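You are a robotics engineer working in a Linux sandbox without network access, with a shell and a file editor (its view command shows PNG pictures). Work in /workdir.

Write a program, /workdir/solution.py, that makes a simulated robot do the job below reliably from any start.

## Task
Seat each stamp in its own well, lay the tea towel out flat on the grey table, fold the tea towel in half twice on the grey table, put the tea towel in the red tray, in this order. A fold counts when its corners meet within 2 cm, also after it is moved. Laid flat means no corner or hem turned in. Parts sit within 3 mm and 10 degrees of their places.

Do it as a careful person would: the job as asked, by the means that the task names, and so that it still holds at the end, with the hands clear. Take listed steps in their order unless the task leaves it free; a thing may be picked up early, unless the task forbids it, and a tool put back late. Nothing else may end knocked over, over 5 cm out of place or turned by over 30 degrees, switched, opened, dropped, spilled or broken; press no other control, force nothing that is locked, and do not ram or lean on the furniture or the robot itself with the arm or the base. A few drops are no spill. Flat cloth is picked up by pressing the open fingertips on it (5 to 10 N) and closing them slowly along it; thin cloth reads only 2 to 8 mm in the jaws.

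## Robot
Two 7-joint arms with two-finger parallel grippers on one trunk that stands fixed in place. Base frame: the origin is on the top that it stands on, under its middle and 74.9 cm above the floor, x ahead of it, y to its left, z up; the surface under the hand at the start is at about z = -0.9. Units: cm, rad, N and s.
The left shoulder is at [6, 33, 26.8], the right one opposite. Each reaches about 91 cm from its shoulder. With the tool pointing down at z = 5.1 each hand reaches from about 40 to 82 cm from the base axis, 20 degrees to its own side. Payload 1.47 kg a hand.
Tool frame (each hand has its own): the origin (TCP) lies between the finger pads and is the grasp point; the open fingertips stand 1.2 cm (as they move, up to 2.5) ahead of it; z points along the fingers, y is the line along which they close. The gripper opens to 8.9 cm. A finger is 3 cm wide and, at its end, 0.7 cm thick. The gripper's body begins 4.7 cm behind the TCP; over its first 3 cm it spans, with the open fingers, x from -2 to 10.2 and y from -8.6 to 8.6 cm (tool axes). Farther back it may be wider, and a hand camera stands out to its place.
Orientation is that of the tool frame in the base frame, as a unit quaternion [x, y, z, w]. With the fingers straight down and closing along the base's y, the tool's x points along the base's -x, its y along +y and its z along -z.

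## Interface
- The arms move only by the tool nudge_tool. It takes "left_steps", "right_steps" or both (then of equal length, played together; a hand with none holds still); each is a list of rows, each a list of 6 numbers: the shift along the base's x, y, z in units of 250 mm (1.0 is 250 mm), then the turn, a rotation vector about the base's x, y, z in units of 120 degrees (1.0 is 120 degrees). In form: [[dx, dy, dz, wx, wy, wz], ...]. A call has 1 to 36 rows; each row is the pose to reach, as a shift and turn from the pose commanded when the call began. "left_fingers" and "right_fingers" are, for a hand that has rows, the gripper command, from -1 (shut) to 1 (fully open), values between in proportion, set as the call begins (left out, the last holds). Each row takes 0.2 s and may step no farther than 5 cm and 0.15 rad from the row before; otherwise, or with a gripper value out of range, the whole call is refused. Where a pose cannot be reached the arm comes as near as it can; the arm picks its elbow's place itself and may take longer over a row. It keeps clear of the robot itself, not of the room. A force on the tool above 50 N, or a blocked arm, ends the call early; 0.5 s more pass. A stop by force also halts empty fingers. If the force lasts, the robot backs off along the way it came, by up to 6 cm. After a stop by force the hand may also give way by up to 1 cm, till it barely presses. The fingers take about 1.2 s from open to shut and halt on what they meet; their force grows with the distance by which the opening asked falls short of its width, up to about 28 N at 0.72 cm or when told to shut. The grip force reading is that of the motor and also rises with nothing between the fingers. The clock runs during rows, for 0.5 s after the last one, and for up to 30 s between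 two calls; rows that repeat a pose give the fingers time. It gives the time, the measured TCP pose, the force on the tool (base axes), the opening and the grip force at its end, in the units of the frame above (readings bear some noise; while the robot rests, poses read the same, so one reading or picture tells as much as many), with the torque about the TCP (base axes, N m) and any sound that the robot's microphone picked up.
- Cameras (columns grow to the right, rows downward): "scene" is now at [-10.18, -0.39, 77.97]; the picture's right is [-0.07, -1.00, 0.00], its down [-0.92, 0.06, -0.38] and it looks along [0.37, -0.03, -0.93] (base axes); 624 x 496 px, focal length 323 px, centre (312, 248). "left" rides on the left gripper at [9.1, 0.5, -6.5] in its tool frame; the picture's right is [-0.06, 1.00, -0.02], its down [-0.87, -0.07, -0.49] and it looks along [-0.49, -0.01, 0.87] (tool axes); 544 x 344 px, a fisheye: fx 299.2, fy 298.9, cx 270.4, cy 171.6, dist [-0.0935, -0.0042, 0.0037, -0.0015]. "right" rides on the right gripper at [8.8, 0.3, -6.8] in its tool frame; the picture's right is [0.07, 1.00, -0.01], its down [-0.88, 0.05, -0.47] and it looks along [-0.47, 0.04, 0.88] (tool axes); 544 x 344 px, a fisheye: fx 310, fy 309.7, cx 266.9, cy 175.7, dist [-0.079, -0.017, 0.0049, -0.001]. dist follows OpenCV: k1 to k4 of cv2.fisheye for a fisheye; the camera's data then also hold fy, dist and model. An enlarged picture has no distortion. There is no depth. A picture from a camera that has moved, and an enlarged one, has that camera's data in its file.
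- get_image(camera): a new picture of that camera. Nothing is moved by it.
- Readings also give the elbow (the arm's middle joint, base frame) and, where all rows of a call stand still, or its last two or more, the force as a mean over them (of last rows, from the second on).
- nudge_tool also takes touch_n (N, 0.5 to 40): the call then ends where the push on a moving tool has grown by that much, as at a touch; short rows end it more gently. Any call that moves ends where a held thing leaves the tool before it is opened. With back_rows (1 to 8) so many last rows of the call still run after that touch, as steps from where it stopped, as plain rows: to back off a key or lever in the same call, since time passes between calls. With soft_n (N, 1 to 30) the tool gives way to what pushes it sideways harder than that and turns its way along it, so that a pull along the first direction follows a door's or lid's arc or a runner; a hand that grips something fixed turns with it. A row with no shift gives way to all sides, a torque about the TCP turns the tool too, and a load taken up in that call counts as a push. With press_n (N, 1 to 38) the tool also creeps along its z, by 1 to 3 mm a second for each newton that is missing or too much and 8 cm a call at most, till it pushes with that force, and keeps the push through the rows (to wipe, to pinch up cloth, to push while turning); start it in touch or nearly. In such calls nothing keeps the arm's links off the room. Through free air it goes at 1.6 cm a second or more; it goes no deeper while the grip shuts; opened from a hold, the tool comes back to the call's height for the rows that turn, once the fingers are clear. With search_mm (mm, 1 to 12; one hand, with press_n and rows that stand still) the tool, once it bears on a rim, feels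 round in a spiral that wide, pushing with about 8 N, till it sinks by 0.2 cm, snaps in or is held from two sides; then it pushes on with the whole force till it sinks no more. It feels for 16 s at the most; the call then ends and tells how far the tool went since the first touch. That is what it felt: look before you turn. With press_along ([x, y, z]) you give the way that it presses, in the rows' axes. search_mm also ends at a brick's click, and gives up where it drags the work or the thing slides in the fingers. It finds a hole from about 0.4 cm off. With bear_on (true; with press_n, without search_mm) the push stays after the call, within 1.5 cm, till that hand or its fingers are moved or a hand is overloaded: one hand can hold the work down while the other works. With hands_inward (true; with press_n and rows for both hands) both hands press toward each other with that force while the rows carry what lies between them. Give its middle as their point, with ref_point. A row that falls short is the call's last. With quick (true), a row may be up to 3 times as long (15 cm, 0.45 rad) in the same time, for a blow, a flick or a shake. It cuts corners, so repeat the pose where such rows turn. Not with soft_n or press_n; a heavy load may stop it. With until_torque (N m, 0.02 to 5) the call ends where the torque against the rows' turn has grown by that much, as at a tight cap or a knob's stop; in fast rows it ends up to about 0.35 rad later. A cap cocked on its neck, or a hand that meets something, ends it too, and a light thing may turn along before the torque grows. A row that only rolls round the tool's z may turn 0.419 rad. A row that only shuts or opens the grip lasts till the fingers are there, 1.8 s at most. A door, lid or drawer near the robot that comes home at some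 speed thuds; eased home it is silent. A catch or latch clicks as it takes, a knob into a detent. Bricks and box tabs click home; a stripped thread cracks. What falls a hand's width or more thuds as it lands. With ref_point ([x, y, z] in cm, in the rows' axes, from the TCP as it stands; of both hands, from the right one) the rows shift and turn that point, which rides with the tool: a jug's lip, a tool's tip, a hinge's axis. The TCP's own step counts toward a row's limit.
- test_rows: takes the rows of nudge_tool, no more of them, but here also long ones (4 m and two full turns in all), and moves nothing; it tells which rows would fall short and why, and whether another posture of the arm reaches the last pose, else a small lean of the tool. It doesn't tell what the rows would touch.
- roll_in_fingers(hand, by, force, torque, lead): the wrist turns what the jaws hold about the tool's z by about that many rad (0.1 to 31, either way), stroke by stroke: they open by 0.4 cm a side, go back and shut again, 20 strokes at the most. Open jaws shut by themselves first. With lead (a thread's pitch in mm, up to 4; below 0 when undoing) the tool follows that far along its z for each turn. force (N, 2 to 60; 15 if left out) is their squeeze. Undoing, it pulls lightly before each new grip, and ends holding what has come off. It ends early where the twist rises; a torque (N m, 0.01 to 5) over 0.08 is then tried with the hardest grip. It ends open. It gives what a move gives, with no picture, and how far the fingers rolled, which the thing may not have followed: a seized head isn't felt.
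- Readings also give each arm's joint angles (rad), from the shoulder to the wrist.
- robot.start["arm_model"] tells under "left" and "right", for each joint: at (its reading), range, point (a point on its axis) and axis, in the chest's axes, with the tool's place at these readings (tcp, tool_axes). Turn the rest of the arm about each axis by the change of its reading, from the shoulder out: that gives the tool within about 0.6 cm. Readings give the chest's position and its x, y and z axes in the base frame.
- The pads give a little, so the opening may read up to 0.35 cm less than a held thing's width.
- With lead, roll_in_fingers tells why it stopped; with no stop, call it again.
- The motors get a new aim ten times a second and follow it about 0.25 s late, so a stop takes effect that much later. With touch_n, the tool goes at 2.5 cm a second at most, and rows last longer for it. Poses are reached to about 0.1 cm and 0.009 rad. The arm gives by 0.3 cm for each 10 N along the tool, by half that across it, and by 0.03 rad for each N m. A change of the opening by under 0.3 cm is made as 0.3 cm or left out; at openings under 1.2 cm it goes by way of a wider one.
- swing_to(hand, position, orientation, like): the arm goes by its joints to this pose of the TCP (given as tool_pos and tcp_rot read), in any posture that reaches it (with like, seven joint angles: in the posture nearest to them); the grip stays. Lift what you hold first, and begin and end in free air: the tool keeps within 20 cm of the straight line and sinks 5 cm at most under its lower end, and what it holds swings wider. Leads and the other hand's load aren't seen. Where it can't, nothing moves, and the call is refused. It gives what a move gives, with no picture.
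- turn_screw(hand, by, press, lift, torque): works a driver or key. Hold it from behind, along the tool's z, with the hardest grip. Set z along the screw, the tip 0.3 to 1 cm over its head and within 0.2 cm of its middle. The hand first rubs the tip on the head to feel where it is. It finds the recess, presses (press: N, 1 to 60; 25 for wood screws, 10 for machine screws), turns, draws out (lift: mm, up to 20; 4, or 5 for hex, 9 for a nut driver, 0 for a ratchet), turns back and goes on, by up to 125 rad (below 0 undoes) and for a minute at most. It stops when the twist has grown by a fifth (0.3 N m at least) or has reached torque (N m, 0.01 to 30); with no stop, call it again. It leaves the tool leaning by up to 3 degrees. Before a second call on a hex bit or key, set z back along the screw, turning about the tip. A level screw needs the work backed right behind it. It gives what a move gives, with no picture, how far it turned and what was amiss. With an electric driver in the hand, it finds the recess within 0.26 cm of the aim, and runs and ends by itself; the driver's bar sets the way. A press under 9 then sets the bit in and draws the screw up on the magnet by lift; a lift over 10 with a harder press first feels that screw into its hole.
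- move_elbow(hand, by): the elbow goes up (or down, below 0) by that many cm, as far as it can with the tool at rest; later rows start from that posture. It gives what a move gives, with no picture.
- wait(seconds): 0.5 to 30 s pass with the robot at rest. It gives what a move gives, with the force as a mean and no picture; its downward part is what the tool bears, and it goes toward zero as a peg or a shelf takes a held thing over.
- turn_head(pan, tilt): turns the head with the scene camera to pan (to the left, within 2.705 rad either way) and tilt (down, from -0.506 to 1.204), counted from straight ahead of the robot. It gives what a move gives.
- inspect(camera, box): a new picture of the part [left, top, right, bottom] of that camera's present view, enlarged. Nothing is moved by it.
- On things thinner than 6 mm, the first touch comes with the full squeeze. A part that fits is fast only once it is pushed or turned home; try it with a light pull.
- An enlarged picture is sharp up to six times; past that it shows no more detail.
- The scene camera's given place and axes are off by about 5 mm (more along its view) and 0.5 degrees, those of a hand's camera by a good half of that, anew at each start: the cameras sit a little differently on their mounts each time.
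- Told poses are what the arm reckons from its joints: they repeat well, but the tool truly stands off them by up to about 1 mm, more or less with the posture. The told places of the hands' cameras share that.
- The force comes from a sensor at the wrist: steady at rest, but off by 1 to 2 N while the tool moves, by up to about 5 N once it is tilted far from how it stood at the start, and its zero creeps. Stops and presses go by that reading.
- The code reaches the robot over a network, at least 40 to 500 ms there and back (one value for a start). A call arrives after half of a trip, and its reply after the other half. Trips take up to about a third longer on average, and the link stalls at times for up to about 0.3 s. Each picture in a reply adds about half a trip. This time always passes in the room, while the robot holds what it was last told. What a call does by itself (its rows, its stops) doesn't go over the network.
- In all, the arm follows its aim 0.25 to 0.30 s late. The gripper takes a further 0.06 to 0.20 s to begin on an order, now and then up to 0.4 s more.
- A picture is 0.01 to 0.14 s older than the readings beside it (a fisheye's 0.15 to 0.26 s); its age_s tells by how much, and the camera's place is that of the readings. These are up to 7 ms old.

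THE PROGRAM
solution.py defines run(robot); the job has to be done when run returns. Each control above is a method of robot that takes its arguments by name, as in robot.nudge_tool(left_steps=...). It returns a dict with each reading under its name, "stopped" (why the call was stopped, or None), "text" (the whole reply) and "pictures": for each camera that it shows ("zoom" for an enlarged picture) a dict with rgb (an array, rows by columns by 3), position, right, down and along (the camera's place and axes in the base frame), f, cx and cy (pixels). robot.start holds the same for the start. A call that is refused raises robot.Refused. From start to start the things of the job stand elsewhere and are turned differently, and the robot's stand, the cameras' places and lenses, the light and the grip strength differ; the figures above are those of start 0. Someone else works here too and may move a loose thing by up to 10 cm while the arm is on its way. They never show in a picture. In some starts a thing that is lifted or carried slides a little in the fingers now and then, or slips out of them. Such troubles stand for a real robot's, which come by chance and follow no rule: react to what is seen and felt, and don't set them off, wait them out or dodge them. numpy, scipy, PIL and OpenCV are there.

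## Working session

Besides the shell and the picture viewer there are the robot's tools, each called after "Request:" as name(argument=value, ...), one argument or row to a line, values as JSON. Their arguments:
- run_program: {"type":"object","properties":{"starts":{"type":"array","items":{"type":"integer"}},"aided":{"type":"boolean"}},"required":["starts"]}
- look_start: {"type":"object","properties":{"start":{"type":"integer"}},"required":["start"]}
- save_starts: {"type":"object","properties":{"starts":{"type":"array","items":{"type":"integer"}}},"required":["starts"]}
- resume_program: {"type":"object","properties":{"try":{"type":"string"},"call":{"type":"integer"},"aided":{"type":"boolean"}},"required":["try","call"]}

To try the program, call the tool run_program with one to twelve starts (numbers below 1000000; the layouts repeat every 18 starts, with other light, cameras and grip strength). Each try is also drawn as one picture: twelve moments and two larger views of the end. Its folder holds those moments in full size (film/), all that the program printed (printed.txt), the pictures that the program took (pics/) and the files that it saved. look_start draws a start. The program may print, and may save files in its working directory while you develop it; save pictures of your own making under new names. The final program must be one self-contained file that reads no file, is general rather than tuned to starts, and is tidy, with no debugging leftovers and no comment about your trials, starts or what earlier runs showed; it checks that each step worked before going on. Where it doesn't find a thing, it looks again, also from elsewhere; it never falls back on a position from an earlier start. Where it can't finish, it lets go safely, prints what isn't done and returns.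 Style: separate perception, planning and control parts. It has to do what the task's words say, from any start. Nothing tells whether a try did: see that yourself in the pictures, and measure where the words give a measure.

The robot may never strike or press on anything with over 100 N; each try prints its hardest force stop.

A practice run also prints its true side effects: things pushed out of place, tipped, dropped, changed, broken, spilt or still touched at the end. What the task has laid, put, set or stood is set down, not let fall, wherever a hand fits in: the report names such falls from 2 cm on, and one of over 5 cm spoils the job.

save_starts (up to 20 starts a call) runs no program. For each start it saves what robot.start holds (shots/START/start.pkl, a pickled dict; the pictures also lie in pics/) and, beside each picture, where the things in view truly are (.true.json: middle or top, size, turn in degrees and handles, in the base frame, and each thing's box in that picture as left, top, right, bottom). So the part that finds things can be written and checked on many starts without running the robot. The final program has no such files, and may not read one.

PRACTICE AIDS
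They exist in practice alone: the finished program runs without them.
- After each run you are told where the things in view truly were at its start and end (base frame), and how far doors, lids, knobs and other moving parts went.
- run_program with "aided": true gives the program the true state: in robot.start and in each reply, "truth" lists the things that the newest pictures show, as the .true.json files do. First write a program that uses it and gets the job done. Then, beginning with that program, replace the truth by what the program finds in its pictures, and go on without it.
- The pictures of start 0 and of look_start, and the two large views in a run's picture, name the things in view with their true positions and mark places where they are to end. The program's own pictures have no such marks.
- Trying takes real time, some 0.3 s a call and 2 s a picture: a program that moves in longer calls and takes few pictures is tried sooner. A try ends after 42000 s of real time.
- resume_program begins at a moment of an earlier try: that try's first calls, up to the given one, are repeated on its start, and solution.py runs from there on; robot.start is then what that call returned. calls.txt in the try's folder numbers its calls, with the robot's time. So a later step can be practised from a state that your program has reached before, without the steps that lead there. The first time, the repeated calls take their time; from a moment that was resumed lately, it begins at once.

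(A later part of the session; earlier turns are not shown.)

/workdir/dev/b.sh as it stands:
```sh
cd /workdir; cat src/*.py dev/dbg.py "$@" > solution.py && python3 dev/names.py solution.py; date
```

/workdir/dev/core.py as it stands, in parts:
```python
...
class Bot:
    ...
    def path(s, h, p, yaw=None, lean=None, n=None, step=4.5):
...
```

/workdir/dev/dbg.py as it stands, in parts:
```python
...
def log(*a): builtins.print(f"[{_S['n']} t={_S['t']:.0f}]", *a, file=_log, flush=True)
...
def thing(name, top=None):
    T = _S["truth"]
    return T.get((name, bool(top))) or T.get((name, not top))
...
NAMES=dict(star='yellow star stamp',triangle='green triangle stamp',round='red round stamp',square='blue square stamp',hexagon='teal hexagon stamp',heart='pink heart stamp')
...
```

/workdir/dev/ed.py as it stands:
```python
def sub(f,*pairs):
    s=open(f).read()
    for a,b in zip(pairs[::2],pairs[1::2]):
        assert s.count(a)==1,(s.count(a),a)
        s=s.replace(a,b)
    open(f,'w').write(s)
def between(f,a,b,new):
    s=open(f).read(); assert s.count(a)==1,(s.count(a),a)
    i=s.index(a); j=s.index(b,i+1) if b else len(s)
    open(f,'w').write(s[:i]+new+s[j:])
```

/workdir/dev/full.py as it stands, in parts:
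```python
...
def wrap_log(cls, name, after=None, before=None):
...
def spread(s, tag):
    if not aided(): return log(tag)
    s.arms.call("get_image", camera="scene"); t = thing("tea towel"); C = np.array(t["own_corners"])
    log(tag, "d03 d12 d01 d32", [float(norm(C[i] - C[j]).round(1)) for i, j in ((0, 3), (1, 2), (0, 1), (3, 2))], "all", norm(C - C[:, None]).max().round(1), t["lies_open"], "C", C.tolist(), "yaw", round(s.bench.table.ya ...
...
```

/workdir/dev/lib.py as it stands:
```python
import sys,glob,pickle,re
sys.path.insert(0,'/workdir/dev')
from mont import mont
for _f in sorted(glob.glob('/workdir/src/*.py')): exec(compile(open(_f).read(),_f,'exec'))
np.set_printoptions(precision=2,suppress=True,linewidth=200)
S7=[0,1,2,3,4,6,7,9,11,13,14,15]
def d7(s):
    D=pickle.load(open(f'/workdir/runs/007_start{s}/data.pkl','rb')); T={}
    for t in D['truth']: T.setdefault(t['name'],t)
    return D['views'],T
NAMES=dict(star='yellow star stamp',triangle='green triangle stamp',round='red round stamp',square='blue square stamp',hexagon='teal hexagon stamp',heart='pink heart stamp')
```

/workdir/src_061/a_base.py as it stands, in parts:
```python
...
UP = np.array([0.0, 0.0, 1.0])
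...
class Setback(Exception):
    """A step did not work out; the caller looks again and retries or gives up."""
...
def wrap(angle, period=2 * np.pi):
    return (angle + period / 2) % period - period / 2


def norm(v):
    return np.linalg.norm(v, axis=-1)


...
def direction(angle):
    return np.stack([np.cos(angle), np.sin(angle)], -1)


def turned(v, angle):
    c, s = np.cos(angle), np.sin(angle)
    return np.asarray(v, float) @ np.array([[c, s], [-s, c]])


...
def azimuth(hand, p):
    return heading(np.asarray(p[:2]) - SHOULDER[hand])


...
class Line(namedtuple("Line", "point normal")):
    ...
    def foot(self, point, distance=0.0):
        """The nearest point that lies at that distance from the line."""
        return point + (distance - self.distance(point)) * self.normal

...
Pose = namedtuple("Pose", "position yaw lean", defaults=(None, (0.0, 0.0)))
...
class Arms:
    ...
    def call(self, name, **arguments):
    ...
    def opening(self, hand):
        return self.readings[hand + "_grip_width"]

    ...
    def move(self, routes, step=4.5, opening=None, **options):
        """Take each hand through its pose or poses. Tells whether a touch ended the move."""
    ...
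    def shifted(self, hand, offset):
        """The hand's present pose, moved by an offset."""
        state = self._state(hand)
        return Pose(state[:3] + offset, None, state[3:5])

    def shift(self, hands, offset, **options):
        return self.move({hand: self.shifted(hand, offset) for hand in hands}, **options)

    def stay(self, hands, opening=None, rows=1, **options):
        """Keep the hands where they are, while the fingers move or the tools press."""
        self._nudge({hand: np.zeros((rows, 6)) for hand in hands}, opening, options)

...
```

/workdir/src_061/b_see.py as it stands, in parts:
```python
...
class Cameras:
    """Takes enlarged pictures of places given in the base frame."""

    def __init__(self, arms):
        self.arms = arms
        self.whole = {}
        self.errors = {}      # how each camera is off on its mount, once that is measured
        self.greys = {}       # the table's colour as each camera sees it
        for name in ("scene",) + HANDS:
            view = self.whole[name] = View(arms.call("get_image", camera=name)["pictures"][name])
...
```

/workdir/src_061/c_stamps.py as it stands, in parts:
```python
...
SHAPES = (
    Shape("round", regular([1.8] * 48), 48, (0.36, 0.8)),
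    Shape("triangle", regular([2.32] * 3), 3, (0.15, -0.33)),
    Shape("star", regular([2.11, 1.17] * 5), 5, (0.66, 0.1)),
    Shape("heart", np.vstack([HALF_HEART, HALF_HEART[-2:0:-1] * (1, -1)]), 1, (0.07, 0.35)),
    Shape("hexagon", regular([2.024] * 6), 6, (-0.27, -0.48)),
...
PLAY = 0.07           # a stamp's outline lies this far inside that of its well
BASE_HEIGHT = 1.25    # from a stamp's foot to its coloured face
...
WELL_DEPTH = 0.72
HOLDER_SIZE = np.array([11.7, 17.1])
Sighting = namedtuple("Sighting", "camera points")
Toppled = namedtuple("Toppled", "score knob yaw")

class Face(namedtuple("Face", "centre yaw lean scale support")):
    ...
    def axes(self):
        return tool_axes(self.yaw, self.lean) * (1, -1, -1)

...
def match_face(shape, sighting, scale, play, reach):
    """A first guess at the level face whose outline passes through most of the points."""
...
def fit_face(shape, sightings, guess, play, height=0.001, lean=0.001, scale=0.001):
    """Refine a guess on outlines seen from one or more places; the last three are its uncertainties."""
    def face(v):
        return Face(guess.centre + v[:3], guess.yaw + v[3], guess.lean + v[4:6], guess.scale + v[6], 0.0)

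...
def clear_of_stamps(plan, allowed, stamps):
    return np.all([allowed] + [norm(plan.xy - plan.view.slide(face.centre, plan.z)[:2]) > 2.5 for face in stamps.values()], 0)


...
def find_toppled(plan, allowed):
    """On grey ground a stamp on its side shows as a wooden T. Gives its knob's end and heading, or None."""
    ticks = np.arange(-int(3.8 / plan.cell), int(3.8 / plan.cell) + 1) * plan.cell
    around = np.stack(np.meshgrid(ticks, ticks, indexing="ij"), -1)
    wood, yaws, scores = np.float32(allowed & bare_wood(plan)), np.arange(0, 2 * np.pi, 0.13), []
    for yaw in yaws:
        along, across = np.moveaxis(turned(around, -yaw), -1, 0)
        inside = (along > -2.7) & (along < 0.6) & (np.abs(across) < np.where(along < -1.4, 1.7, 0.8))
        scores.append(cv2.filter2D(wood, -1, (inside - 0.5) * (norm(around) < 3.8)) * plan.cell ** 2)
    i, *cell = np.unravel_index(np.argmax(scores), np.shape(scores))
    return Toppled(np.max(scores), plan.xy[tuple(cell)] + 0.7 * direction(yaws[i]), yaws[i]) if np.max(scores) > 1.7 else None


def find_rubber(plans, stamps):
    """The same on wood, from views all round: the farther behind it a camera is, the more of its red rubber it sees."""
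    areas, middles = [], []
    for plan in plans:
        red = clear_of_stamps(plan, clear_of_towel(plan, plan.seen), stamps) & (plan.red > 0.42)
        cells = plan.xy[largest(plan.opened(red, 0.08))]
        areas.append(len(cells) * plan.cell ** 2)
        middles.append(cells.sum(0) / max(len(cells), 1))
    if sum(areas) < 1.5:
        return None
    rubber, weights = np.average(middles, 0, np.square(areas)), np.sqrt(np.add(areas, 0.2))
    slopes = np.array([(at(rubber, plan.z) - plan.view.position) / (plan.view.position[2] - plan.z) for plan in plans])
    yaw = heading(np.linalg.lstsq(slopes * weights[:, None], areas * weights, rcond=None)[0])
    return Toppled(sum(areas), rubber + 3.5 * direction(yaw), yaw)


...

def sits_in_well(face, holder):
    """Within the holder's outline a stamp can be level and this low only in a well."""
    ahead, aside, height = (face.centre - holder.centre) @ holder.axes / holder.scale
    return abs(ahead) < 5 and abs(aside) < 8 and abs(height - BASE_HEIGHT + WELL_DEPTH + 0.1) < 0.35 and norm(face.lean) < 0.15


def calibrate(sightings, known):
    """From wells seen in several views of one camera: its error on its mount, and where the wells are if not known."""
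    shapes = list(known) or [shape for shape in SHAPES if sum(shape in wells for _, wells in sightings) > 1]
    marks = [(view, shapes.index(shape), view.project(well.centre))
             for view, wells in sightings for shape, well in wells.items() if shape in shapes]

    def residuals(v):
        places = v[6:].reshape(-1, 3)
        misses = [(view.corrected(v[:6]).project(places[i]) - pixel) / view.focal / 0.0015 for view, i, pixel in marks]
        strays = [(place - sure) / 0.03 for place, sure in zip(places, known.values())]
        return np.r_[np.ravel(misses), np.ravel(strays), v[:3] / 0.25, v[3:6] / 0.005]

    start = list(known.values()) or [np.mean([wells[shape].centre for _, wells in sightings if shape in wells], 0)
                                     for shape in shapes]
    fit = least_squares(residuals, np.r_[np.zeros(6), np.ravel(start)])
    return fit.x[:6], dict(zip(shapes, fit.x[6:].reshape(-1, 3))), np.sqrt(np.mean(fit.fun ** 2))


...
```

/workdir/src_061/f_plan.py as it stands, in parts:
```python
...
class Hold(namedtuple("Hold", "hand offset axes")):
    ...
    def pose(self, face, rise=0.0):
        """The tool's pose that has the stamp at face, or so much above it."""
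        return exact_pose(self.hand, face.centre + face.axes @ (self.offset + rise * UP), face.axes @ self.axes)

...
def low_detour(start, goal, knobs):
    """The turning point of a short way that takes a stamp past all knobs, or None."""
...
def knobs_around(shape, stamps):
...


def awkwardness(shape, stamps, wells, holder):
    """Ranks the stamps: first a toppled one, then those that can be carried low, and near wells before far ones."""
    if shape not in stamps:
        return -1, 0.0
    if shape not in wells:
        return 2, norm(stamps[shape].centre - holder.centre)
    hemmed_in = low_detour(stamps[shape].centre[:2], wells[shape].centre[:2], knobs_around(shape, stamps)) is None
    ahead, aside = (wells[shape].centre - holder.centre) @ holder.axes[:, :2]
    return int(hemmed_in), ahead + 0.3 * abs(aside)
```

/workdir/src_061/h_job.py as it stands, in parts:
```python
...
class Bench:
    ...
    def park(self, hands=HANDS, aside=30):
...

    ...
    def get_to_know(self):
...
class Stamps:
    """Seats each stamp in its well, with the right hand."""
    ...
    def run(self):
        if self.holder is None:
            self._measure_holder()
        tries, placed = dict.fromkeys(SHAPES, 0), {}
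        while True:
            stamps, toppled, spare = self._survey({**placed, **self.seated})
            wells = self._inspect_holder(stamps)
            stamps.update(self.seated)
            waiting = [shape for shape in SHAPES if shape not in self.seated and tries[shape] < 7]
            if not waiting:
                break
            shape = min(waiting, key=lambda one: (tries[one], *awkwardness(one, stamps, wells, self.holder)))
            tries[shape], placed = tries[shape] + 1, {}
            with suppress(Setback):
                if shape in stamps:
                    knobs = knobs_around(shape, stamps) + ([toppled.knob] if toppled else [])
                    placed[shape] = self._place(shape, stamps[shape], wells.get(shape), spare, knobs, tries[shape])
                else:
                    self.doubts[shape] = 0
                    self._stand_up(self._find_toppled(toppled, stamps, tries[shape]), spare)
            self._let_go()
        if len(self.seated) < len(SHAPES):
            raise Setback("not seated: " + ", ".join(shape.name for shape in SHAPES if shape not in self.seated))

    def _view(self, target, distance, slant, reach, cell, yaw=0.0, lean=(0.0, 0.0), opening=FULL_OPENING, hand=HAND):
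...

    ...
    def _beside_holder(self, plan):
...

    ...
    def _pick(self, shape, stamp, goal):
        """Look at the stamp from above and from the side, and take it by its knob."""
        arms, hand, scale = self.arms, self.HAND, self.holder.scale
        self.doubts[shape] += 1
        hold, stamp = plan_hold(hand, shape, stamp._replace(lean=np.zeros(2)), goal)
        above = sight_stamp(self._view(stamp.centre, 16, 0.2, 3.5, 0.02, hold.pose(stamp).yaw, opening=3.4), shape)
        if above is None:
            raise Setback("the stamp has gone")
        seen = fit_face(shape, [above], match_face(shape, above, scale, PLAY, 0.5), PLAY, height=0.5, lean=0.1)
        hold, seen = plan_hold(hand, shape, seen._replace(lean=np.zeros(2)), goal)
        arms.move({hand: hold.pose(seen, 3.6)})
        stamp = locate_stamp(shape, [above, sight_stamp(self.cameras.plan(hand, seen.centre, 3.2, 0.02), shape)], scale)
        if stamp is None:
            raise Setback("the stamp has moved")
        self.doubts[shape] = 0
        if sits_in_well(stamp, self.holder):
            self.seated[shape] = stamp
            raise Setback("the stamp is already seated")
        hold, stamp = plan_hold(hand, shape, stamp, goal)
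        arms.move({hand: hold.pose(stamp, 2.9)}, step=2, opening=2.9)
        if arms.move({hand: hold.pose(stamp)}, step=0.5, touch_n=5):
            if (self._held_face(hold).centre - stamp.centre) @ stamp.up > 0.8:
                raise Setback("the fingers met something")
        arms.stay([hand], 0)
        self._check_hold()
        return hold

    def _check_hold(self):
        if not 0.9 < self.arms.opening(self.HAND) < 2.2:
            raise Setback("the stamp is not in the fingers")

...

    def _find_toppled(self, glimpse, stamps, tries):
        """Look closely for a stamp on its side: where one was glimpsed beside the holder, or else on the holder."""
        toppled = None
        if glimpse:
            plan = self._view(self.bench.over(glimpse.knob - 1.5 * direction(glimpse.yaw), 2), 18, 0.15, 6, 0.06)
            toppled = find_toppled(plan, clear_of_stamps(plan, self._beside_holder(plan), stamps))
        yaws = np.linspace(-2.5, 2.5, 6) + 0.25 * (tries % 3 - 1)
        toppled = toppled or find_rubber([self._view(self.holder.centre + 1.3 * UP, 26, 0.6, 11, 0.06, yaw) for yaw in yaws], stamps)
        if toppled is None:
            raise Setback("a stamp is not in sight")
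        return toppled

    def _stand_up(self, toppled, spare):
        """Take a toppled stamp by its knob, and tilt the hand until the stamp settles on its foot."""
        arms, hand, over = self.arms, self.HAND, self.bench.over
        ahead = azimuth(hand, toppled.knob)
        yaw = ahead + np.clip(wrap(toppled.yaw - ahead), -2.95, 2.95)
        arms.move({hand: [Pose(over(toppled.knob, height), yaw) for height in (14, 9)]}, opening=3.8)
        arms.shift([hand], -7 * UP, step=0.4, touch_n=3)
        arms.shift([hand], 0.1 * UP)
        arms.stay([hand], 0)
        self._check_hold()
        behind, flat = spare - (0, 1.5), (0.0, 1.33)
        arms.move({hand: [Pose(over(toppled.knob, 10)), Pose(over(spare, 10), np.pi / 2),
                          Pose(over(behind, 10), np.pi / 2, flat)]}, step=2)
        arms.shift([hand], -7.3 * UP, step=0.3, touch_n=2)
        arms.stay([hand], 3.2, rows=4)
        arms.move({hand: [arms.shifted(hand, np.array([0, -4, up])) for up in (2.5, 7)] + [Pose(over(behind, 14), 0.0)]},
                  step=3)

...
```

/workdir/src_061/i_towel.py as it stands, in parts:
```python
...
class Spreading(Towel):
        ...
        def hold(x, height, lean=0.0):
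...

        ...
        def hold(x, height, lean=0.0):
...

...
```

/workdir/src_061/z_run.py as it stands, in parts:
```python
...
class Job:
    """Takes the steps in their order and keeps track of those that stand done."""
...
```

```bash
cd /workdir; cat > /tmp/p.py <<'E'
import sys; sys.path.insert(0,'dev')
from ed import *
sub('src/c_stamps.py','Toppled = namedtuple("Toppled", "score knob yaw")','Toppled = namedtuple("Toppled", "score place yaw")      # where to take a stamp on its side, and which way its knob points',
'"""On grey ground a stamp on its side shows as a wooden T. Gives its knob\'s end and heading, or None."""','"""On grey ground a stamp on its side shows as a wooden T. Gives the end of its knob, or None."""',
'"""The same on wood, from views all round: the farther behind it a camera is, the more of its red rubber it sees."""','"""On wood it shows by its red rubber, of which a camera sees more the farther behind it is. Gives its foot, or None."""',
'rubber + 3.5 * direction(yaw)','rubber + 0.4 * direction(yaw)')
between('src/f_plan.py','def awkwardness',None,'''def awkwardness(shape, stamps, wells, holder):
    """Ranks the stamps, in failed tries: fallen ones first, then those that can be carried low, near wells before far ones."""
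    if shape not in stamps or over_holder(stamps[shape], holder):
        return -4.0
    if shape not in wells:
        return 8.0
    hemmed_in = low_detour(stamps[shape].centre[:2], wells[shape].centre[:2], knobs_around(shape, stamps)) is None
    ahead, aside = (wells[shape].centre - holder.centre) @ holder.axes[:, :2]
    return 0.5 * hemmed_in + 0.03 * ahead + 0.01 * abs(aside)


''')
between('src/c_stamps.py','def sits_in_well','def calibrate','''def over_holder(face, holder):
    return (np.abs((face.centre - holder.centre) @ holder.axes[:, :2]) < (HOLDER_SIZE / 2 - 0.7) * holder.scale).all()


def sits_in_well(face, holder):
    """Within the holder's outline a stamp can be level and this low only in a well."""
    height = (face.centre - holder.centre) @ holder.up / holder.scale
    return over_holder(face, holder) and abs(height - BASE_HEIGHT + WELL_DEPTH + 0.1) < 0.35 and norm(face.lean) < 0.15


''')
sub('src/h_job.py','tries[shape] < 7]','tries[shape] < 14]',
'(tries[one], *awkwardness(one, stamps, wells, self.holder)))','tries[one] + awkwardness(one, stamps, wells, self.holder))',
'[toppled.knob] if toppled','[toppled.place] if toppled',
'self._stand_up(self._find_toppled(toppled, stamps, tries[shape]), spare)','self._rescue(toppled, stamps, spare, tries[shape] % 3 - 1)',
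'''        if above is None:
            raise Setback("the stamp has gone")
        seen = fit_face(shape, [above], match_face(shape, above, scale, PLAY, 0.5), PLAY, height=0.5, lean=0.1)
''','''        seen = above and fit_face(shape, [above], match_face(shape, above, scale, PLAY, 0.5), PLAY, height=0.5, lean=0.1)
        if seen is None or seen.support < 0.3:
            raise Setback("the stamp does not stand here")
''',
'        arms.move({hand: hold.pose(seen, 3.6)})\n','        self._near(hold.pose(seen, 3.6), 3.4)\n',
'''        if stamp is None:
            raise Setback("the stamp has moved")''','''        if stamp is None or stamp.support < 0.35:
            raise Setback("the stamp has moved")''',
'        arms.move({hand: hold.pose(stamp, 2.9)}, step=2, opening=2.9)\n','        self._near(hold.pose(stamp, 2.9), 2.9)\n',
'''    def _check_hold(self):''','''    def _near(self, pose, opening):
        if self.arms.move({self.HAND: pose}, step=0.5, opening=opening, touch_n=8):
            raise Setback("the fingers met something")

    def _check_hold(self):''')
between('src/h_job.py','    def _find_toppled','        behind, flat = spare','''    def _rescue(self, glimpse, stamps, spare, variant):
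        """Look closely for a stamp on its side: where one was glimpsed beside the holder, or else on the holder."""
        if glimpse:
            plan = self._view(self.bench.over(glimpse.place - 1.5 * direction(glimpse.yaw), 2), 18, 0.15, 6, 0.06)
            toppled = find_toppled(plan, clear_of_stamps(plan, self._beside_holder(plan), stamps))
            if toppled:
                return self._stand_up(toppled, spare)
        yaws = np.linspace(-2.5, 2.5, 6) + 0.25 * variant
        toppled = find_rubber([self._view(self.holder.centre + 1.3 * UP, 26, 0.6, 11, 0.06, yaw) for yaw in yaws], stamps)
        if toppled is None:
            raise Setback("a stamp is not in sight")
        self._lift_off(toppled._replace(place=toppled.place + turned((0, 0.7 * variant), toppled.yaw)), spare)

    def _grope(self, place, yaw, clearance):
        """Lower the open fingers there until they touch, and shut them just above."""
        arms, hand = self.arms, self.HAND
        arms.move({hand: [Pose(self.bench.over(place, height), yaw) for height in (14, 10)]}, opening=3.8)
        arms.shift([hand], -8 * UP, step=0.4, touch_n=3)
        arms.shift([hand], clearance * UP)
        arms.stay([hand], 0)
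        self._check_hold()

    def _lift_off(self, toppled, spare):
        """Among the other knobs a toppled stamp is taken by the rim of its foot, and brought to the spare place."""
        over, ahead = self.bench.over, azimuth(self.HAND, toppled.place)
        self._grope(toppled.place, ahead + wrap(toppled.yaw + np.pi / 2 - ahead, np.pi), 0.35)
        self.arms.move({self.HAND: [Pose(over(toppled.place, 11.5)), Pose(over(spare, 11.5)), Pose(over(spare, 9))]}, step=2)

    def _stand_up(self, toppled, spare):
        """Take a toppled stamp by its knob, and tilt the hand until the stamp settles on its foot."""
        arms, hand, over = self.arms, self.HAND, self.bench.over
        ahead = azimuth(hand, toppled.place)
        self._grope(toppled.place, ahead + np.clip(wrap(toppled.yaw - ahead), -2.95, 2.95), 0.1)
''')
sub('src/h_job.py','[Pose(over(toppled.knob, 10)), Pose','[Pose(over(toppled.place, 10)), Pose')
E
python3 /tmp/p.py; grep -n "\.knob" src/*.py
cat > dev/e27.py <<'E'
# stamps only; one stamp is laid or let fall on its side on the holder on purpose
def run(robot):
    try:
        job = Job(robot); b, S = job.bench, job.stamps
        k = int(np.asarray(robot.start["pictures"]["scene"]["rgb"], np.int64).sum() % 1009); rng = np.random.default_rng(k)
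        victim = SHAPES[max(0, k % 8 - 2)]; final_yaw = rng.uniform(-3, 3); after = rng.integers(0, 6)
        log("VICTIM", victim.name, round(final_yaw, 1), after)
        aw, place0, state = awkwardness, Stamps._place, []
        globals()["awkwardness"] = lambda shape, *a: (30 if len(S.seated) < after else -30) if shape is victim and not state else aw(shape, *a)
        def place(self, shape, stamp, well, spare, knobs, tries):
            if shape is not victim or state: return place0(self, shape, stamp, well, spare, knobs, tries)
            state.append(1); arms, over, hand = self.arms, b.over, "right"
            self._pick(shape, stamp, stamp._replace(lean=np.zeros(2)))
            arms.move({hand: [arms.shifted(hand, 5 * UP), Pose(over(spare, 10), np.pi / 2), Pose(over(spare - (0, 3), 6), np.pi / 2, (0, 1.3))]}, step=2)
            arms.shift([hand], -3.0 * UP, step=0.3, touch_n=2)
            arms.stay([hand], 4.5, rows=4)
            arms.move({hand: [arms.shifted(hand, 5 * UP), Pose(over(spare, 14), 0.0)]}, step=3)
            plan = self._view(over(spare, 2), 18, 0.15, 6, 0.06, opening=4.5)
            t = find_toppled(plan, self._beside_holder(plan)); log("T0", t is not None)
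            if t:
                arms.move({hand: [Pose(over(t.place, h), t.yaw) for h in (13, 7.5)]})
                arms.shift([hand], -5.5 * UP, step=0.4, touch_n=3); arms.shift([hand], 0.1 * UP); arms.stay([hand], 0)
                goal = well.centre[:2] + 0.2 * (self.holder.centre - well.centre)[:2] + rng.uniform(-0.8, 0.8, 2) + rng.uniform(1.2, 2.8) * direction(final_yaw); az = azimuth(hand, goal)
                arms.move({hand: [Pose(over(t.place, 10)), Pose(over(goal, 10), az + np.clip(wrap(final_yaw - az), -2.95, 2.95))]}, step=2)
                arms.shift([hand], -3.5 * UP, step=0.4, touch_n=3); arms.stay([hand], 2.6); arms.shift([hand], 5 * UP)
            raise Toppling()
        class Toppling(Exception): pass
        Stamps._place = place
        def tl(): t = thing(NAMES[victim.name]); return t["centre"], t.get("tilt"), t["yaw"]
        for nm in ("_stand_up", "_lift_off"):
            wrap_log(Stamps, nm, lambda s, r, *a: (s.arms.call("get_image", camera="scene"), log("DONE", tl(), s.arms.opening("right"))), lambda s, t, spare, nm=nm: log(nm.upper(), round(float(t.score), 1), t.place, round(float(wrap(t.yaw)), 2), tl()))
        b.get_to_know()
        with suppress(Toppling): S.run()
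        S.run(); b.park(); log("END")
    except Exception as e: log("END", repr(e), traceback.format_exc()[-700:])
E
sh dev/b.sh dev/full.py dev/e27.py
```

```text
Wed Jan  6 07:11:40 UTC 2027
```

Request:
run_program(
  starts=[0,1,2,3,4,5,6,7],
  aided=true,
)

```text
start 0: the program ran to its end; ended at 785 s after 435 calls; force stops 0; side effects: none; picture: runs/062_start0/film.png
truly, at the start (base frame, cm): yellow star stamp middle [43.3, -37.0, 1.5], turned -107.0 degrees; green triangle stamp middle [55.4, -27.8, 0.9], turned 21.0 degrees; red round stamp middle [46.7, -48.6, 1.5], turned -44.0 degrees; blue square stamp middle [51.2, -38.5, 1.5], turned 173.0 degrees; teal hexagon stamp middle [43.4, -27.2, 1.2], turned -131.0 degrees; pink heart stamp middle [43.1, -43.0, 1.5], turned -142.0 degrees; tea towel middle [33.8, -5.0, 1.4], its own corners [[20.1, -6.8, -0.8], [34.8, -9.8, -0.8], [43.3, 0.2, -0.8], [29.3, -6.7, 5.5]], 21% lying open; grey table top [21.6, -2.6, -0.9], turned -93.0 degrees; red tray top [43.3, 22.5, -0.5], turned -76.0 degrees; grey project board middle [39.6, -37.8, -0.4], turned 75.0 degrees; wooden stamp holder middle [33.4, -36.2, 0.4], turned 75.0 degrees; red tray middle [43.3, 22.5, 0.6], turned 104.0 degrees
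truly, at the end (base frame, cm): yellow star stamp middle [27.9, -40.5, 2.0], turned -141.0 degrees; green triangle stamp middle [28.7, -35.4, 2.0], turned 74.0 degrees; red round stamp middle [30.4, -30.8, 2.0], turned -167.0 degrees; blue square stamp middle [32.5, -41.8, 2.0], turned 165.0 degrees; teal hexagon stamp middle [33.8, -36.9, 2.0], turned -165.0 degrees; pink heart stamp middle [35.3, -32.1, 2.0], turned 76.0 degrees; tea towel middle [33.8, -5.0, 1.4], its own corners [[20.1, -6.8, -0.8], [34.8, -9.8, -0.8], [43.3, 0.2, -0.8], [29.3, -6.7, 5.5]], 21% lying open; grey table top [21.6, -2.6, -0.9], turned -93.0 degrees; red tray top [43.3, 22.5, -0.5], turned -76.0 degrees; red tray middle [43.3, 22.5, 0.6], turned 104.0 degrees; grey project board middle [37.8, -37.6, -0.4], turned 74.0 degrees; wooden stamp holder middle [31.5, -36.3, 0.4], turned 74.0 degrees

start 1: the program ran to its end; ended at 336 s after 212 calls; force stops 0; side effects: none; picture: runs/062_start1/film.png
truly, at the start (base frame, cm): yellow star stamp middle [42.1, -38.3, 2.0], turned 102.0 degrees; green triangle stamp middle [56.6, -28.7, 1.4], turned -71.0 degrees; red round stamp middle [44.3, -45.3, 2.0], turned 54.0 degrees; blue square stamp middle [47.6, -29.3, 2.0], turned 0.0 degrees; teal hexagon stamp middle [41.4, -30.6, 2.0], turned 18.0 degrees; pink heart stamp middle [54.4, -41.9, 2.0], turned 113.0 degrees; tea towel middle [36.3, 5.9, 1.3], its own corners [[22.9, 2.3, -0.5], [39.0, 1.6, -0.5], [46.1, 12.9, -0.5], [31.4, 5.8, 3.9]], 23% lying open; grey table top [19.7, -2.9, -0.6], turned -90.0 degrees; red tray top [38.5, 32.2, -0.2], turned -90.0 degrees; wooden stamp holder middle [32.7, -39.7, 1.1], turned 102.0 degrees; grey project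 board middle [39.2, -38.3, -0.1], turned 102.0 degrees; red tray middle [38.5, 32.2, 0.8], turned 90.0 degrees
truly, at the end (base frame, cm): yellow star stamp middle [31.2, -46.0, 3.0], turned 103.0 degrees; green triangle stamp middle [30.2, -39.8, 3.0], turned -17.0 degrees; red round stamp middle [28.6, -34.7, 3.0], turned 48.0 degrees; blue square stamp middle [36.9, -44.6, 3.0], turned 13.0 degrees; teal hexagon stamp middle [35.6, -39.1, 3.0], turned 43.0 degrees; pink heart stamp middle [34.4, -33.4, 3.0], turned 103.0 degrees; tea towel middle [36.3, 5.9, 1.3], its own corners [[22.9, 2.3, -0.5], [39.0, 1.6, -0.5], [46.1, 12.9, -0.5], [31.4, 5.8, 3.9]], 23% lying open; grey table top [19.7, -2.9, -0.6], turned -90.0 degrees; red tray top [38.5, 32.2, -0.2], turned -90.0 degrees; red tray middle [38.5, 32.2, 0.8], turned 90.0 degrees; grey project board middle [39.2, -38.3, -0.1], turned 102.0 degrees; wooden stamp holder middle [32.8, -39.7, 1.1], turned 103.0 degrees

start 2: the program ran to its end; ended at 326 s after 215 calls; force stops 0; side effects: none; picture: runs/062_start2/film.png
truly, at the start (base frame, cm): yellow star stamp middle [49.7, -34.0, 2.2], turned 21.0 degrees; green triangle stamp middle [58.6, -19.7, 1.9], turned 123.0 degrees; red round stamp middle [49.4, -40.4, 2.2], turned -21.0 degrees; blue square stamp middle [57.6, -31.6, 2.2], turned -57.0 degrees; teal hexagon stamp middle [51.3, -19.8, 1.9], turned -162.0 degrees; pink heart stamp middle [59.4, -39.6, 2.2], turned 71.0 degrees; tea towel middle [39.2, 2.0, 1.4], its own corners [[27.4, -6.5, -0.3], [43.1, -2.3, -0.3], [45.6, 11.1, -0.3], [32.5, 9.3, -0.1]], 27% lying open; grey table top [21.4, 0.0, -0.4], turned -84.0 degrees; red tray top [35.9,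 33.0, 0.0], turned -75.0 degrees; wooden stamp holder middle [37.9, -35.3, 0.9], turned 105.0 degrees; grey project board middle [44.7, -33.5, 0.1], turned 105.0 degrees; red tray middle [35.9, 33.0, 1.0], turned 105.0 degrees
truly, at the end (base frame, cm): yellow star stamp middle [36.6, -41.1, 2.8], turned 32.0 degrees; green triangle stamp middle [34.7, -36.2, 2.8], turned 104.0 degrees; red round stamp middle [33.9, -30.7, 2.8], turned -22.0 degrees; blue square stamp middle [41.8, -39.9, 2.8], turned 15.0 degrees; teal hexagon stamp middle [40.5, -34.6, 2.8], turned -75.0 degrees; pink heart stamp middle [39.2, -29.3, 2.8], turned 104.0 degrees; tea towel middle [39.2, 2.0, 1.4], its own corners [[27.4, -6.5, -0.3], [43.1, -2.3, -0.3], [45.6, 11.1, -0.3], [32.5, 9.3, -0.1]], 27% lying open; grey table top [21.4, 0.0, -0.4], turned -84.0 degrees; red tray top [35.9, 33.0, 0.0], turned -75.0 degrees; grey project board middle [44.7, -33.5, 0.1], turned 105.0 degrees; wooden stamp holder middle [37.9, -35.3, 0.9], turned 105.0 degrees; red tray middle [35.9, 33.0, 1.0], turned 105.0 degrees

start 3: the program ran to its end; ended at 558 s after 340 calls; force stops 0; side effects: none; picture: runs/062_start3/film.png
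truly, at the start (base frame, cm): yellow star stamp middle [42.0, -31.4, 2.3], turned 24.0 degrees; green triangle stamp middle [45.5, -36.9, 2.3], turned -91.0 degrees; red round stamp middle [42.4, -50.4, 2.0], turned -88.0 degrees; blue square stamp middle [41.7, -42.7, 2.3], turned 169.0 degrees; teal hexagon stamp middle [51.8, -30.4, 2.3], turned -17.0 degrees; pink heart stamp middle [49.0, -47.4, 2.3], turned 177.0 degrees; tea towel middle [38.0, -3.7, 1.7], its own corners [[25.7, -9.8, -0.1], [41.3, -8.3, -0.1], [44.9, 5.1, -0.1], [31.4, 1.8, 0.3]], 26% lying open; grey table top [17.4, -5.0, -0.2], turned -89.0 degrees; red tray top [36.5, 29.9, 0.2], turned -86.0 degrees; grey project board middle [38.0, -38.6, 0.3], turned 89.0 degrees; wooden stamp holder middle [31.7, -38.5, 1.3], turned 89.0 degrees; red tray middle [36.5, 29.9, 1.3], turned 94.0 degrees
truly, at the end (base frame, cm): yellow star stamp middle [28.5, -43.8, 3.0], turned 17.0 degrees; green triangle stamp middle [28.9, -38.0, 3.0], turned -31.0 degrees; red round stamp middle [28.6, -33.1, 3.0], turned -83.0 degrees; blue square stamp middle [34.0, -44.0, 3.2], turned 89.0 degrees; teal hexagon stamp middle [34.0, -38.6, 3.2], turned -30.0 degrees; pink heart stamp middle [34.2, -33.2, 3.2], turned 88.0 degrees; tea towel middle [38.0, -3.7, 1.7], its own corners [[25.7, -9.8, -0.1], [41.3, -8.3, -0.1], [44.9, 5.1, -0.1], [31.4, 1.8, 0.3]], 26% lying open; grey table top [17.4, -5.0, -0.2], turned -89.0 degrees; red tray top [36.5, 29.9, 0.2], turned -86.0 degrees; red tray middle [36.5, 29.9, 1.3], turned 94.0 degrees; grey project board middle [37.7, -38.6, 0.3], turned 89.0 degrees; wooden stamp holder middle [31.4, -38.5, 1.3], turned 89.0 degrees; dauber middle [42.8, 68.6, 2.5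], turned -89.0 degrees

start 4: the program ran to its end; ended at 457 s after 218 calls; force stops 0; side effects: none; picture: runs/062_start4/film.png
truly, at the start (base frame, cm): yellow star stamp middle [41.8, -48.9, 1.9], turned 172.0 degrees; green triangle stamp middle [41.2, -27.4, 2.3], turned 42.0 degrees; red round stamp middle [43.4, -41.4, 2.3], turned -165.0 degrees; blue square stamp middle [54.6, -38.5, 2.3], turned -65.0 degrees; teal hexagon stamp middle [54.2, -28.6, 2.3], turned -143.0 degrees; pink heart stamp middle [55.2, -47.7, 1.7], turned -115.0 degrees; tea towel middle [38.8, -6.3, 1.9], its own corners [[24.3, -9.8, 0.0], [41.5, -11.2, 0.0], [48.3, 0.5, 0.0], [35.0, -0.5, 0.1]], 23% lying open; grey table top [22.4, -1.8, -0.1], turned -94.0 degrees; red tray top [41.0, 23.9, 0.3], turned -87.0 degrees; wooden stamp holder middle [32.8, -37.4, 1.2], turned 94.0 degrees; grey project board middle [40.0, -36.9, 0.4], turned 94.0 degrees; red tray middle [41.0, 23.9, 1.4], turned 93.0 degrees
truly, at the end (base frame, cm): yellow star stamp middle [30.5, -42.5, 2.9], turned 167.0 degrees; green triangle stamp middle [29.5, -37.4, 2.9], turned 96.0 degrees; red round stamp middle [29.5, -32.3, 2.9], turned -81.0 degrees; blue square stamp middle [35.4, -41.8, 2.9], turned -84.0 degrees; teal hexagon stamp middle [35.0, -36.9, 2.9], turned -144.0 degrees; pink heart stamp middle [34.7, -31.8, 2.9], turned 96.0 degrees; tea towel middle [38.8, -6.3, 1.9], its own corners [[24.3, -9.8, 0.0], [41.5, -11.2, 0.0], [48.3, 0.5, 0.0], [35.0, -0.5, 0.1]], 23% lying open; grey table top [22.4, -1.8, -0.1], turned -94.0 degrees; red tray top [41.0, 23.9, 0.3], turned -87.0 degrees; red tray middle [41.0, 23.9, 1.4], turned 93.0 degrees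; grey project board middle [40.1, -36.9, 0.4], turned 94.0 degrees; wooden stamp holder middle [32.5, -37.1, 1.2], turned 96.0 degrees

start 5: the program ran to its end; ended at 336 s after 217 calls; force stops 0; side effects: none; picture: runs/062_start5/film.png
truly, at the start (base frame, cm): yellow star stamp middle [42.9, -33.9, 1.7], turned 98.0 degrees; green triangle stamp middle [46.4, -44.1, 1.7], turned -27.0 degrees; red round stamp middle [44.5, -38.9, 1.7], turned 155.0 degrees; blue square stamp middle [51.3, -44.1, 1.7], turned 30.0 degrees; teal hexagon stamp middle [52.2, -35.2, 1.7], turned 96.0 degrees; pink heart stamp middle [54.3, -46.7, 1.7], turned -57.0 degrees; tea towel middle [31.9, -6.5, 0.9], its own corners [[17.9, -12.1, -0.9], [33.5, -11.4, -0.8], [42.2, 0.8, -0.9], [24.5, -0.9, -0.7]], 26% lying open; grey table top [18.4, -6.3, -0.9], turned -90.0 degrees; red tray top [38.6, 23.5, -0.5], turned -103.0 degrees; wooden stamp holder middle [31.3, -43.0, 0.8], turned 105.0 degrees; grey project board middle [38.4, -41.1, -0.4], turned 105.0 degrees; red tray middle [38.6, 23.5, 0.6], turned 77.0 degrees
truly, at the end (base frame, cm): yellow star stamp middle [30.4, -49.9, 2.7], turned 106.0 degrees; green triangle stamp middle [29.1, -43.9, 2.5], turned -14.0 degrees; red round stamp middle [27.4, -38.9, 2.4], turned 157.0 degrees; blue square stamp middle [36.1, -48.3, 2.7], turned 15.0 degrees; teal hexagon stamp middle [34.4, -42.8, 2.6], turned 106.0 degrees; pink heart stamp middle [32.9, -37.3, 2.4], turned 105.0 degrees; tea towel middle [31.9, -6.5, 0.9], its own corners [[17.9, -12.1, -0.9], [33.5, -11.4, -0.8], [42.2, 0.8, -0.9], [24.5, -0.9, -0.7]], 26% lying open; grey table top [18.4, -6.3, -0.9], turned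 -90.0 degrees; red tray top [38.6, 23.5, -0.5], turned -103.0 degrees; red tray middle [38.6, 23.5, 0.6], turned 77.0 degrees; grey project board middle [38.4, -40.7, -0.4], turned 104.0 degrees; wooden stamp holder middle [31.8, -43.6, 0.7], turned 106.0 degrees; dauber middle [44.9, 66.9, 1.7], turned -90.0 degrees

start 6: the program ran to its end; ended at 623 s after 333 calls; force stops 0; side effects: none; picture: runs/062_start6/film.png
truly, at the start (base frame, cm): yellow star stamp middle [47.5, -40.0, 1.9], turned -80.0 degrees; green triangle stamp middle [55.0, -26.3, 1.3], turned 37.0 degrees; red round stamp middle [44.9, -45.6, 1.9], turned 6.0 degrees; blue square stamp middle [44.5, -35.4, 1.9], turned -171.0 degrees; teal hexagon stamp middle [42.0, -25.0, 1.3], turned -167.0 degrees; pink heart stamp middle [54.6, -47.6, 1.3], turned -46.0 degrees; tea towel middle [36.6, 2.1, 1.5], its own corners [[22.9, -2.1, -0.5], [39.3, -3.5, -0.5], [46.2, 9.2, -0.5], [30.8, 5.6, -0.5]], 24% lying open; grey table top [21.7, -0.2, -0.6], turned -93.0 degrees; red tray top [41.6, 27.7, -0.2], turned -78.0 degrees; wooden stamp holder middle [33.4, -35.4, 1.1], turned 80.0 degrees; grey project board middle [39.9, -36.3, 0.0], turned 80.0 degrees; red tray middle [41.6, 27.7, 0.9], turned 102.0 degrees
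truly, at the end (base frame, cm): yellow star stamp middle [29.8, -39.6, 2.9], turned -64.0 degrees; green triangle stamp middle [30.2, -34.5, 2.9], turned 79.0 degrees; red round stamp middle [31.7, -29.5, 2.9], turned 6.0 degrees; blue square stamp middle [34.7, -40.7, 2.9], turned 79.0 degrees; teal hexagon stamp middle [35.7, -35.6, 2.9], turned -161.0 degrees; pink heart stamp middle [36.8, -30.4, 2.9], turned 79.0 degrees; tea towel middle [36.6, 2.1, 1.5], its own corners [[22.9, -2.1, -0.5], [39.3, -3.5, -0.5], [46.2, 9.2, -0.5], [30.8, 5.6, -0.5]], 24% lying open; grey table top [21.7, -0.2, -0.6], turned -93.0 degrees; red tray top [41.6, 27.7, -0.2], turned -78.0 degrees; red tray middle [41.6, 27.7, 0.9], turned 102.0 degrees; grey project board middle [40.3, -37.1, 0.0], turned 79.0 degrees; wooden stamp holder middle [33.2, -35.1, 1.1], turned 79.0 degrees

start 7: the program ran to its end; ended at 451 s after 252 calls; force stops 0; side effects: none; picture: runs/062_start7/film.png
truly, at the start (base frame, cm): yellow star stamp middle [44.3, -30.9, 1.7], turned -177.0 degrees; green triangle stamp middle [55.9, -26.2, 1.0], turned 146.0 degrees; red round stamp middle [43.6, -37.9, 1.7], turned -130.0 degrees; blue square stamp middle [54.2, -35.8, 1.7], turned 77.0 degrees; teal hexagon stamp middle [44.0, -42.8, 1.7], turned 8.0 degrees; pink heart stamp middle [51.0, -41.9, 1.7], turned 76.0 degrees; tea towel middle [31.4, -1.1, 1.5], its own corners [[18.7, -6.5, -0.7], [34.2, -5.1, -0.7], [39.2, 7.2, -0.7], [26.7, 3.7, -0.7]], 20% lying open; grey table top [20.1, -3.5, -0.8], turned -87.0 degrees; red tray top [39.9, 23.5, -0.4], turned -104.0 degrees; wooden stamp holder middle [33.4, -39.0, 0.5], turned 98.0 degrees; grey project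 board middle [40.4, -38.0, -0.2], turned 98.0 degrees; red tray middle [39.9, 23.5, 0.6], turned 76.0 degrees
truly, at the end (base frame, cm): yellow star stamp middle [31.1, -44.4, 2.2], turned 170.0 degrees; green triangle stamp middle [30.7, -38.7, 2.2], turned -23.0 degrees; red round stamp middle [29.8, -34.1, 2.2], turned -125.0 degrees; blue square stamp middle [36.1, -43.6, 2.2], turned 97.0 degrees; teal hexagon stamp middle [35.5, -38.6, 2.2], turned 38.0 degrees; pink heart stamp middle [35.0, -33.5, 2.2], turned 97.0 degrees; tea towel middle [31.4, -1.1, 1.5], its own corners [[18.7, -6.5, -0.7], [34.2, -5.1, -0.7], [39.2, 7.2, -0.7], [26.7, 3.7, -0.7]], 20% lying open; grey table top [20.1, -3.5, -0.8], turned -87.0 degrees; red tray top [39.9, 23.5, -0.4], turned -104.0 degrees; red tray middle [39.9, 23.5, 0.6], turned 76.0 degrees; grey project board middle [40.2, -37.9, -0.2], turned 97.0 degrees; wooden stamp holder middle [33.0, -38.9, 0.5], turned 97.0 degrees
```

```bash
cd /workdir; for s in 0 1 2 3 4 5 6 7; do echo "== $s"; grep -v "PICK\|SEAT True\|TABLE\|CAMS\|STAMPS DONE" runs/062_start$s/log.txt | cut -c1-150; done
```

```text
== 0
[3 t=0] VICTIM round -1.0 4
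[64 t=119]   STOP stopped in row 2 (right hand): it sank and bears again, or is held from two sides; the commanded pose is now the measured one
[115 t=229]   SHORT right [ 34.65 -36.96   8.39] None at [ 34.11 -36.71   8.06] 0.03 shift _let_go
[164 t=325] T0 True
[201 t=387] SETBACK the stamp does not stand here ['place', '_place', '_pick']
[231 t=433] SETBACK the stamp does not stand here ['place', '_place', '_pick']
[288 t=515] _LIFT_OFF 16.9 [ 31.33 -30.44] 1.9 ([30.8, -32.0, 1.9], 90, 5.0)
[294 t=529] DONE ([46.4, -38.2, 4.8], 88, 20.0) 1.31
[344 t=623] SETBACK the stamp does not stand here ['place', '_place', '_pick']
[360 t=641] SETBACK the stamp does not stand here ['place', '_place', '_pick']
[392 t=687] _STAND_UP 3.0 [ 46.82 -38.89] -1.21 ([46.3, -37.5, 1.4], 90, 20.0)
[402 t=719] DONE ([41.8, -42.5, 1.5], 0, -165.0) 3.24
[435 t=785] END
== 1
[3 t=0] VICTIM triangle -2.5 1
[90 t=146] T0 False
[212 t=336] END
== 2
[3 t=0] VICTIM square 0.1 1
[92 t=144] T0 False
[215 t=326] END
== 3
[3 t=0] VICTIM square 2.9 2
[64 t=104]   STOP stopped in row 2 (right hand): it sank and bears again, or is held from two sides; the commanded pose is now the measured one
[89 t=152]   STOP stopped in row 2 (right hand): it sank and bears again, or is held from two sides; the commanded pose is now the measured one
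[117 t=196] T0 True
[183 t=300] _LIFT_OFF 27.5 [ 33.89 -43.03] -1.74 ([33.8, -44.1, 3.2], 107, 83.0)
[190 t=315] DONE ([42.8, -39.0, 5.2], 96, 82.0) 1.47
[224 t=361] _STAND_UP 3.2 [ 42.3  -40.56] -1.73 ([42.8, -38.9, 1.9], 90, 24.0)
[234 t=394] DONE ([42.6, -46.6, 2.3], 0, 78.0) 3.19
[254 t=426]   STOP stopped in row 2 (right hand): it sank and bears again, or is held from two sides; the commanded pose is now the measured one
[304 t=506]   STOP stopped in row 2 (right hand): it sank and bears again, or is held from two sides; the commanded pose is now the measured one
[340 t=558] END
== 4
[3 t=0] VICTIM round 0.3 5
[188 t=406] T0 False
[218 t=457] END
== 5
[3 t=0] VICTIM round 0.8 1
[64 t=111]   STOP stopped in row 2 (right hand): it sank and bears again, or is held from two sides; the commanded pose is now the measured one
[82 t=134] SETBACK the stamp has moved ['run', 'place', '_pick']
[198 t=314]   STOP stopped in row 2 (right hand): it sank and bears again, or is held from two sides; the commanded pose is now the measured one
[217 t=336] END
== 6
[3 t=0] VICTIM square -0.2 4
[161 t=318] T0 True
[228 t=432] _LIFT_OFF 12.8 [ 33.39 -38.68] -0.38 ([34.4, -38.8, 3.0], 108, 162.0)
[234 t=445] DONE ([48.5, -34.9, 4.9], 98, 147.0) 1.43
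[268 t=498] _STAND_UP 3.3 [ 50.58 -35.51] -0.3 ([48.8, -35.0, 1.3], 108, 158.0)
[278 t=528] DONE ([44.5, -40.7, 1.9], 0, 53.0) 3.16
[333 t=622] END
== 7
[3 t=0] VICTIM triangle -0.5 4
[64 t=120]   STOP stopped in row 2 (right hand): it sank and bears again, or is held from two sides; the commanded pose is now the measured one
[89 t=165]   STOP stopped in row 2 (right hand): it sank and bears again, or is held from two sides; the commanded pose is now the measured one
[163 t=288] T0 True
[252 t=450] END
```

```bash
cd /workdir; python3 dev/t65.py 062 5; cat > dev/e28.py <<'E'
# stamps only
def run(robot):
    try:
        job = Job(robot); b, S = job.bench, job.stamps
        for nm in ("_stand_up", "_lift_off"):
            wrap_log(Stamps, nm, lambda s, r, *a: log("DONE", s.arms.opening("right")), lambda s, t, spare, nm=nm: log(nm.upper(), round(float(t.score), 1), t.place, round(float(wrap(t.yaw)), 2)))
        b.arms.shift(["right"], 10 * UP)
        b.get_to_know(); S.run(); b.park(); log("END")
    except Exception as e: log("END", repr(e), traceback.format_exc()[-700:])
E
sh dev/b.sh dev/full.py dev/e28.py
```

```text
062_start5 1.11 54 tri 0.71 0.67 l0.00 z2.1 | 79 rou 0.92 - | 92 sta 0.66 0.68 l0.00 z2.1 | 115 hex 0.91 0.85 l0.00 z2.1 | 138 squ 0.90 0.85 l0.00 z2.1 | 162 hea 0.88 0.73 l0.00 z2.1 | 188 rou 0.92 0.86 l0.00 z2.1
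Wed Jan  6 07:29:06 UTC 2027
```

Request:
resume_program(
  try="061_start107",
  call=138,
)

```text
start 107: the program ran to its end; ended at 571 s after 269 calls; force stops 0; side effects: none; picture: runs/063_start107/film.png
truly, at the start (base frame, cm): yellow star stamp middle [39.5, -33.1, 2.3], turned 146.0 degrees; green triangle stamp middle [44.7, -28.4, 2.3], turned 178.0 degrees; red round stamp middle [40.1, -41.2, 2.3], turned -111.0 degrees; blue square stamp middle [46.7, -32.9, 2.3], turned 48.0 degrees; teal hexagon stamp middle [39.5, -26.8, 2.3], turned -6.0 degrees; pink heart stamp middle [47.8, -41.5, 2.3], turned 1.0 degrees; tea towel middle [33.4, -1.1, 1.8], its own corners [[19.2, -5.0, 0.0], [35.4, -5.3, 0.0], [43.9, 4.4, 0.0], [29.3, 3.8, 6.0]], 22% lying open; grey table top [18.1, 1.3, -0.1], turned -90.0 degrees; red tray top [36.9, 32.5, 0.3], turned -92.0 degrees; wooden stamp holder middle [30.3, -33.6, 1.2], turned 95.0 degrees; grey project board middle [36.8, -33.0, 0.4], turned 95.0 degrees
truly, at the end (base frame, cm): yellow star stamp middle [28.4, -39.1, 2.9], turned 167.0 degrees; green triangle stamp middle [28.2, -34.3, 2.9], turned -145.0 degrees; red round stamp middle [27.4, -28.9, 2.9], turned 175.0 degrees; blue square stamp middle [33.4, -38.5, 2.9], turned 5.0 degrees; teal hexagon stamp middle [32.9, -33.4, 2.9], turned -25.0 degrees; pink heart stamp middle [32.5, -28.5, 2.9], turned 95.0 degrees; tea towel middle [33.4, -1.1, 1.8], its own corners [[19.2, -5.0, 0.0], [35.4, -5.3, 0.0], [43.9, 4.4, 0.0], [29.3, 3.8, 6.0]], 22% lying open; grey table top [18.1, 1.3, -0.1], turned -90.0 degrees; red tray top [36.9, 32.5, 0.3], turned -92.0 degrees; red tray middle [36.9, 32.5, 1.4], turned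 88.0 degrees; grey project board middle [36.9, -33.0, 0.4], turned 95.0 degrees; wooden stamp holder middle [30.4, -33.7, 1.2], turned 95.0 degrees
```

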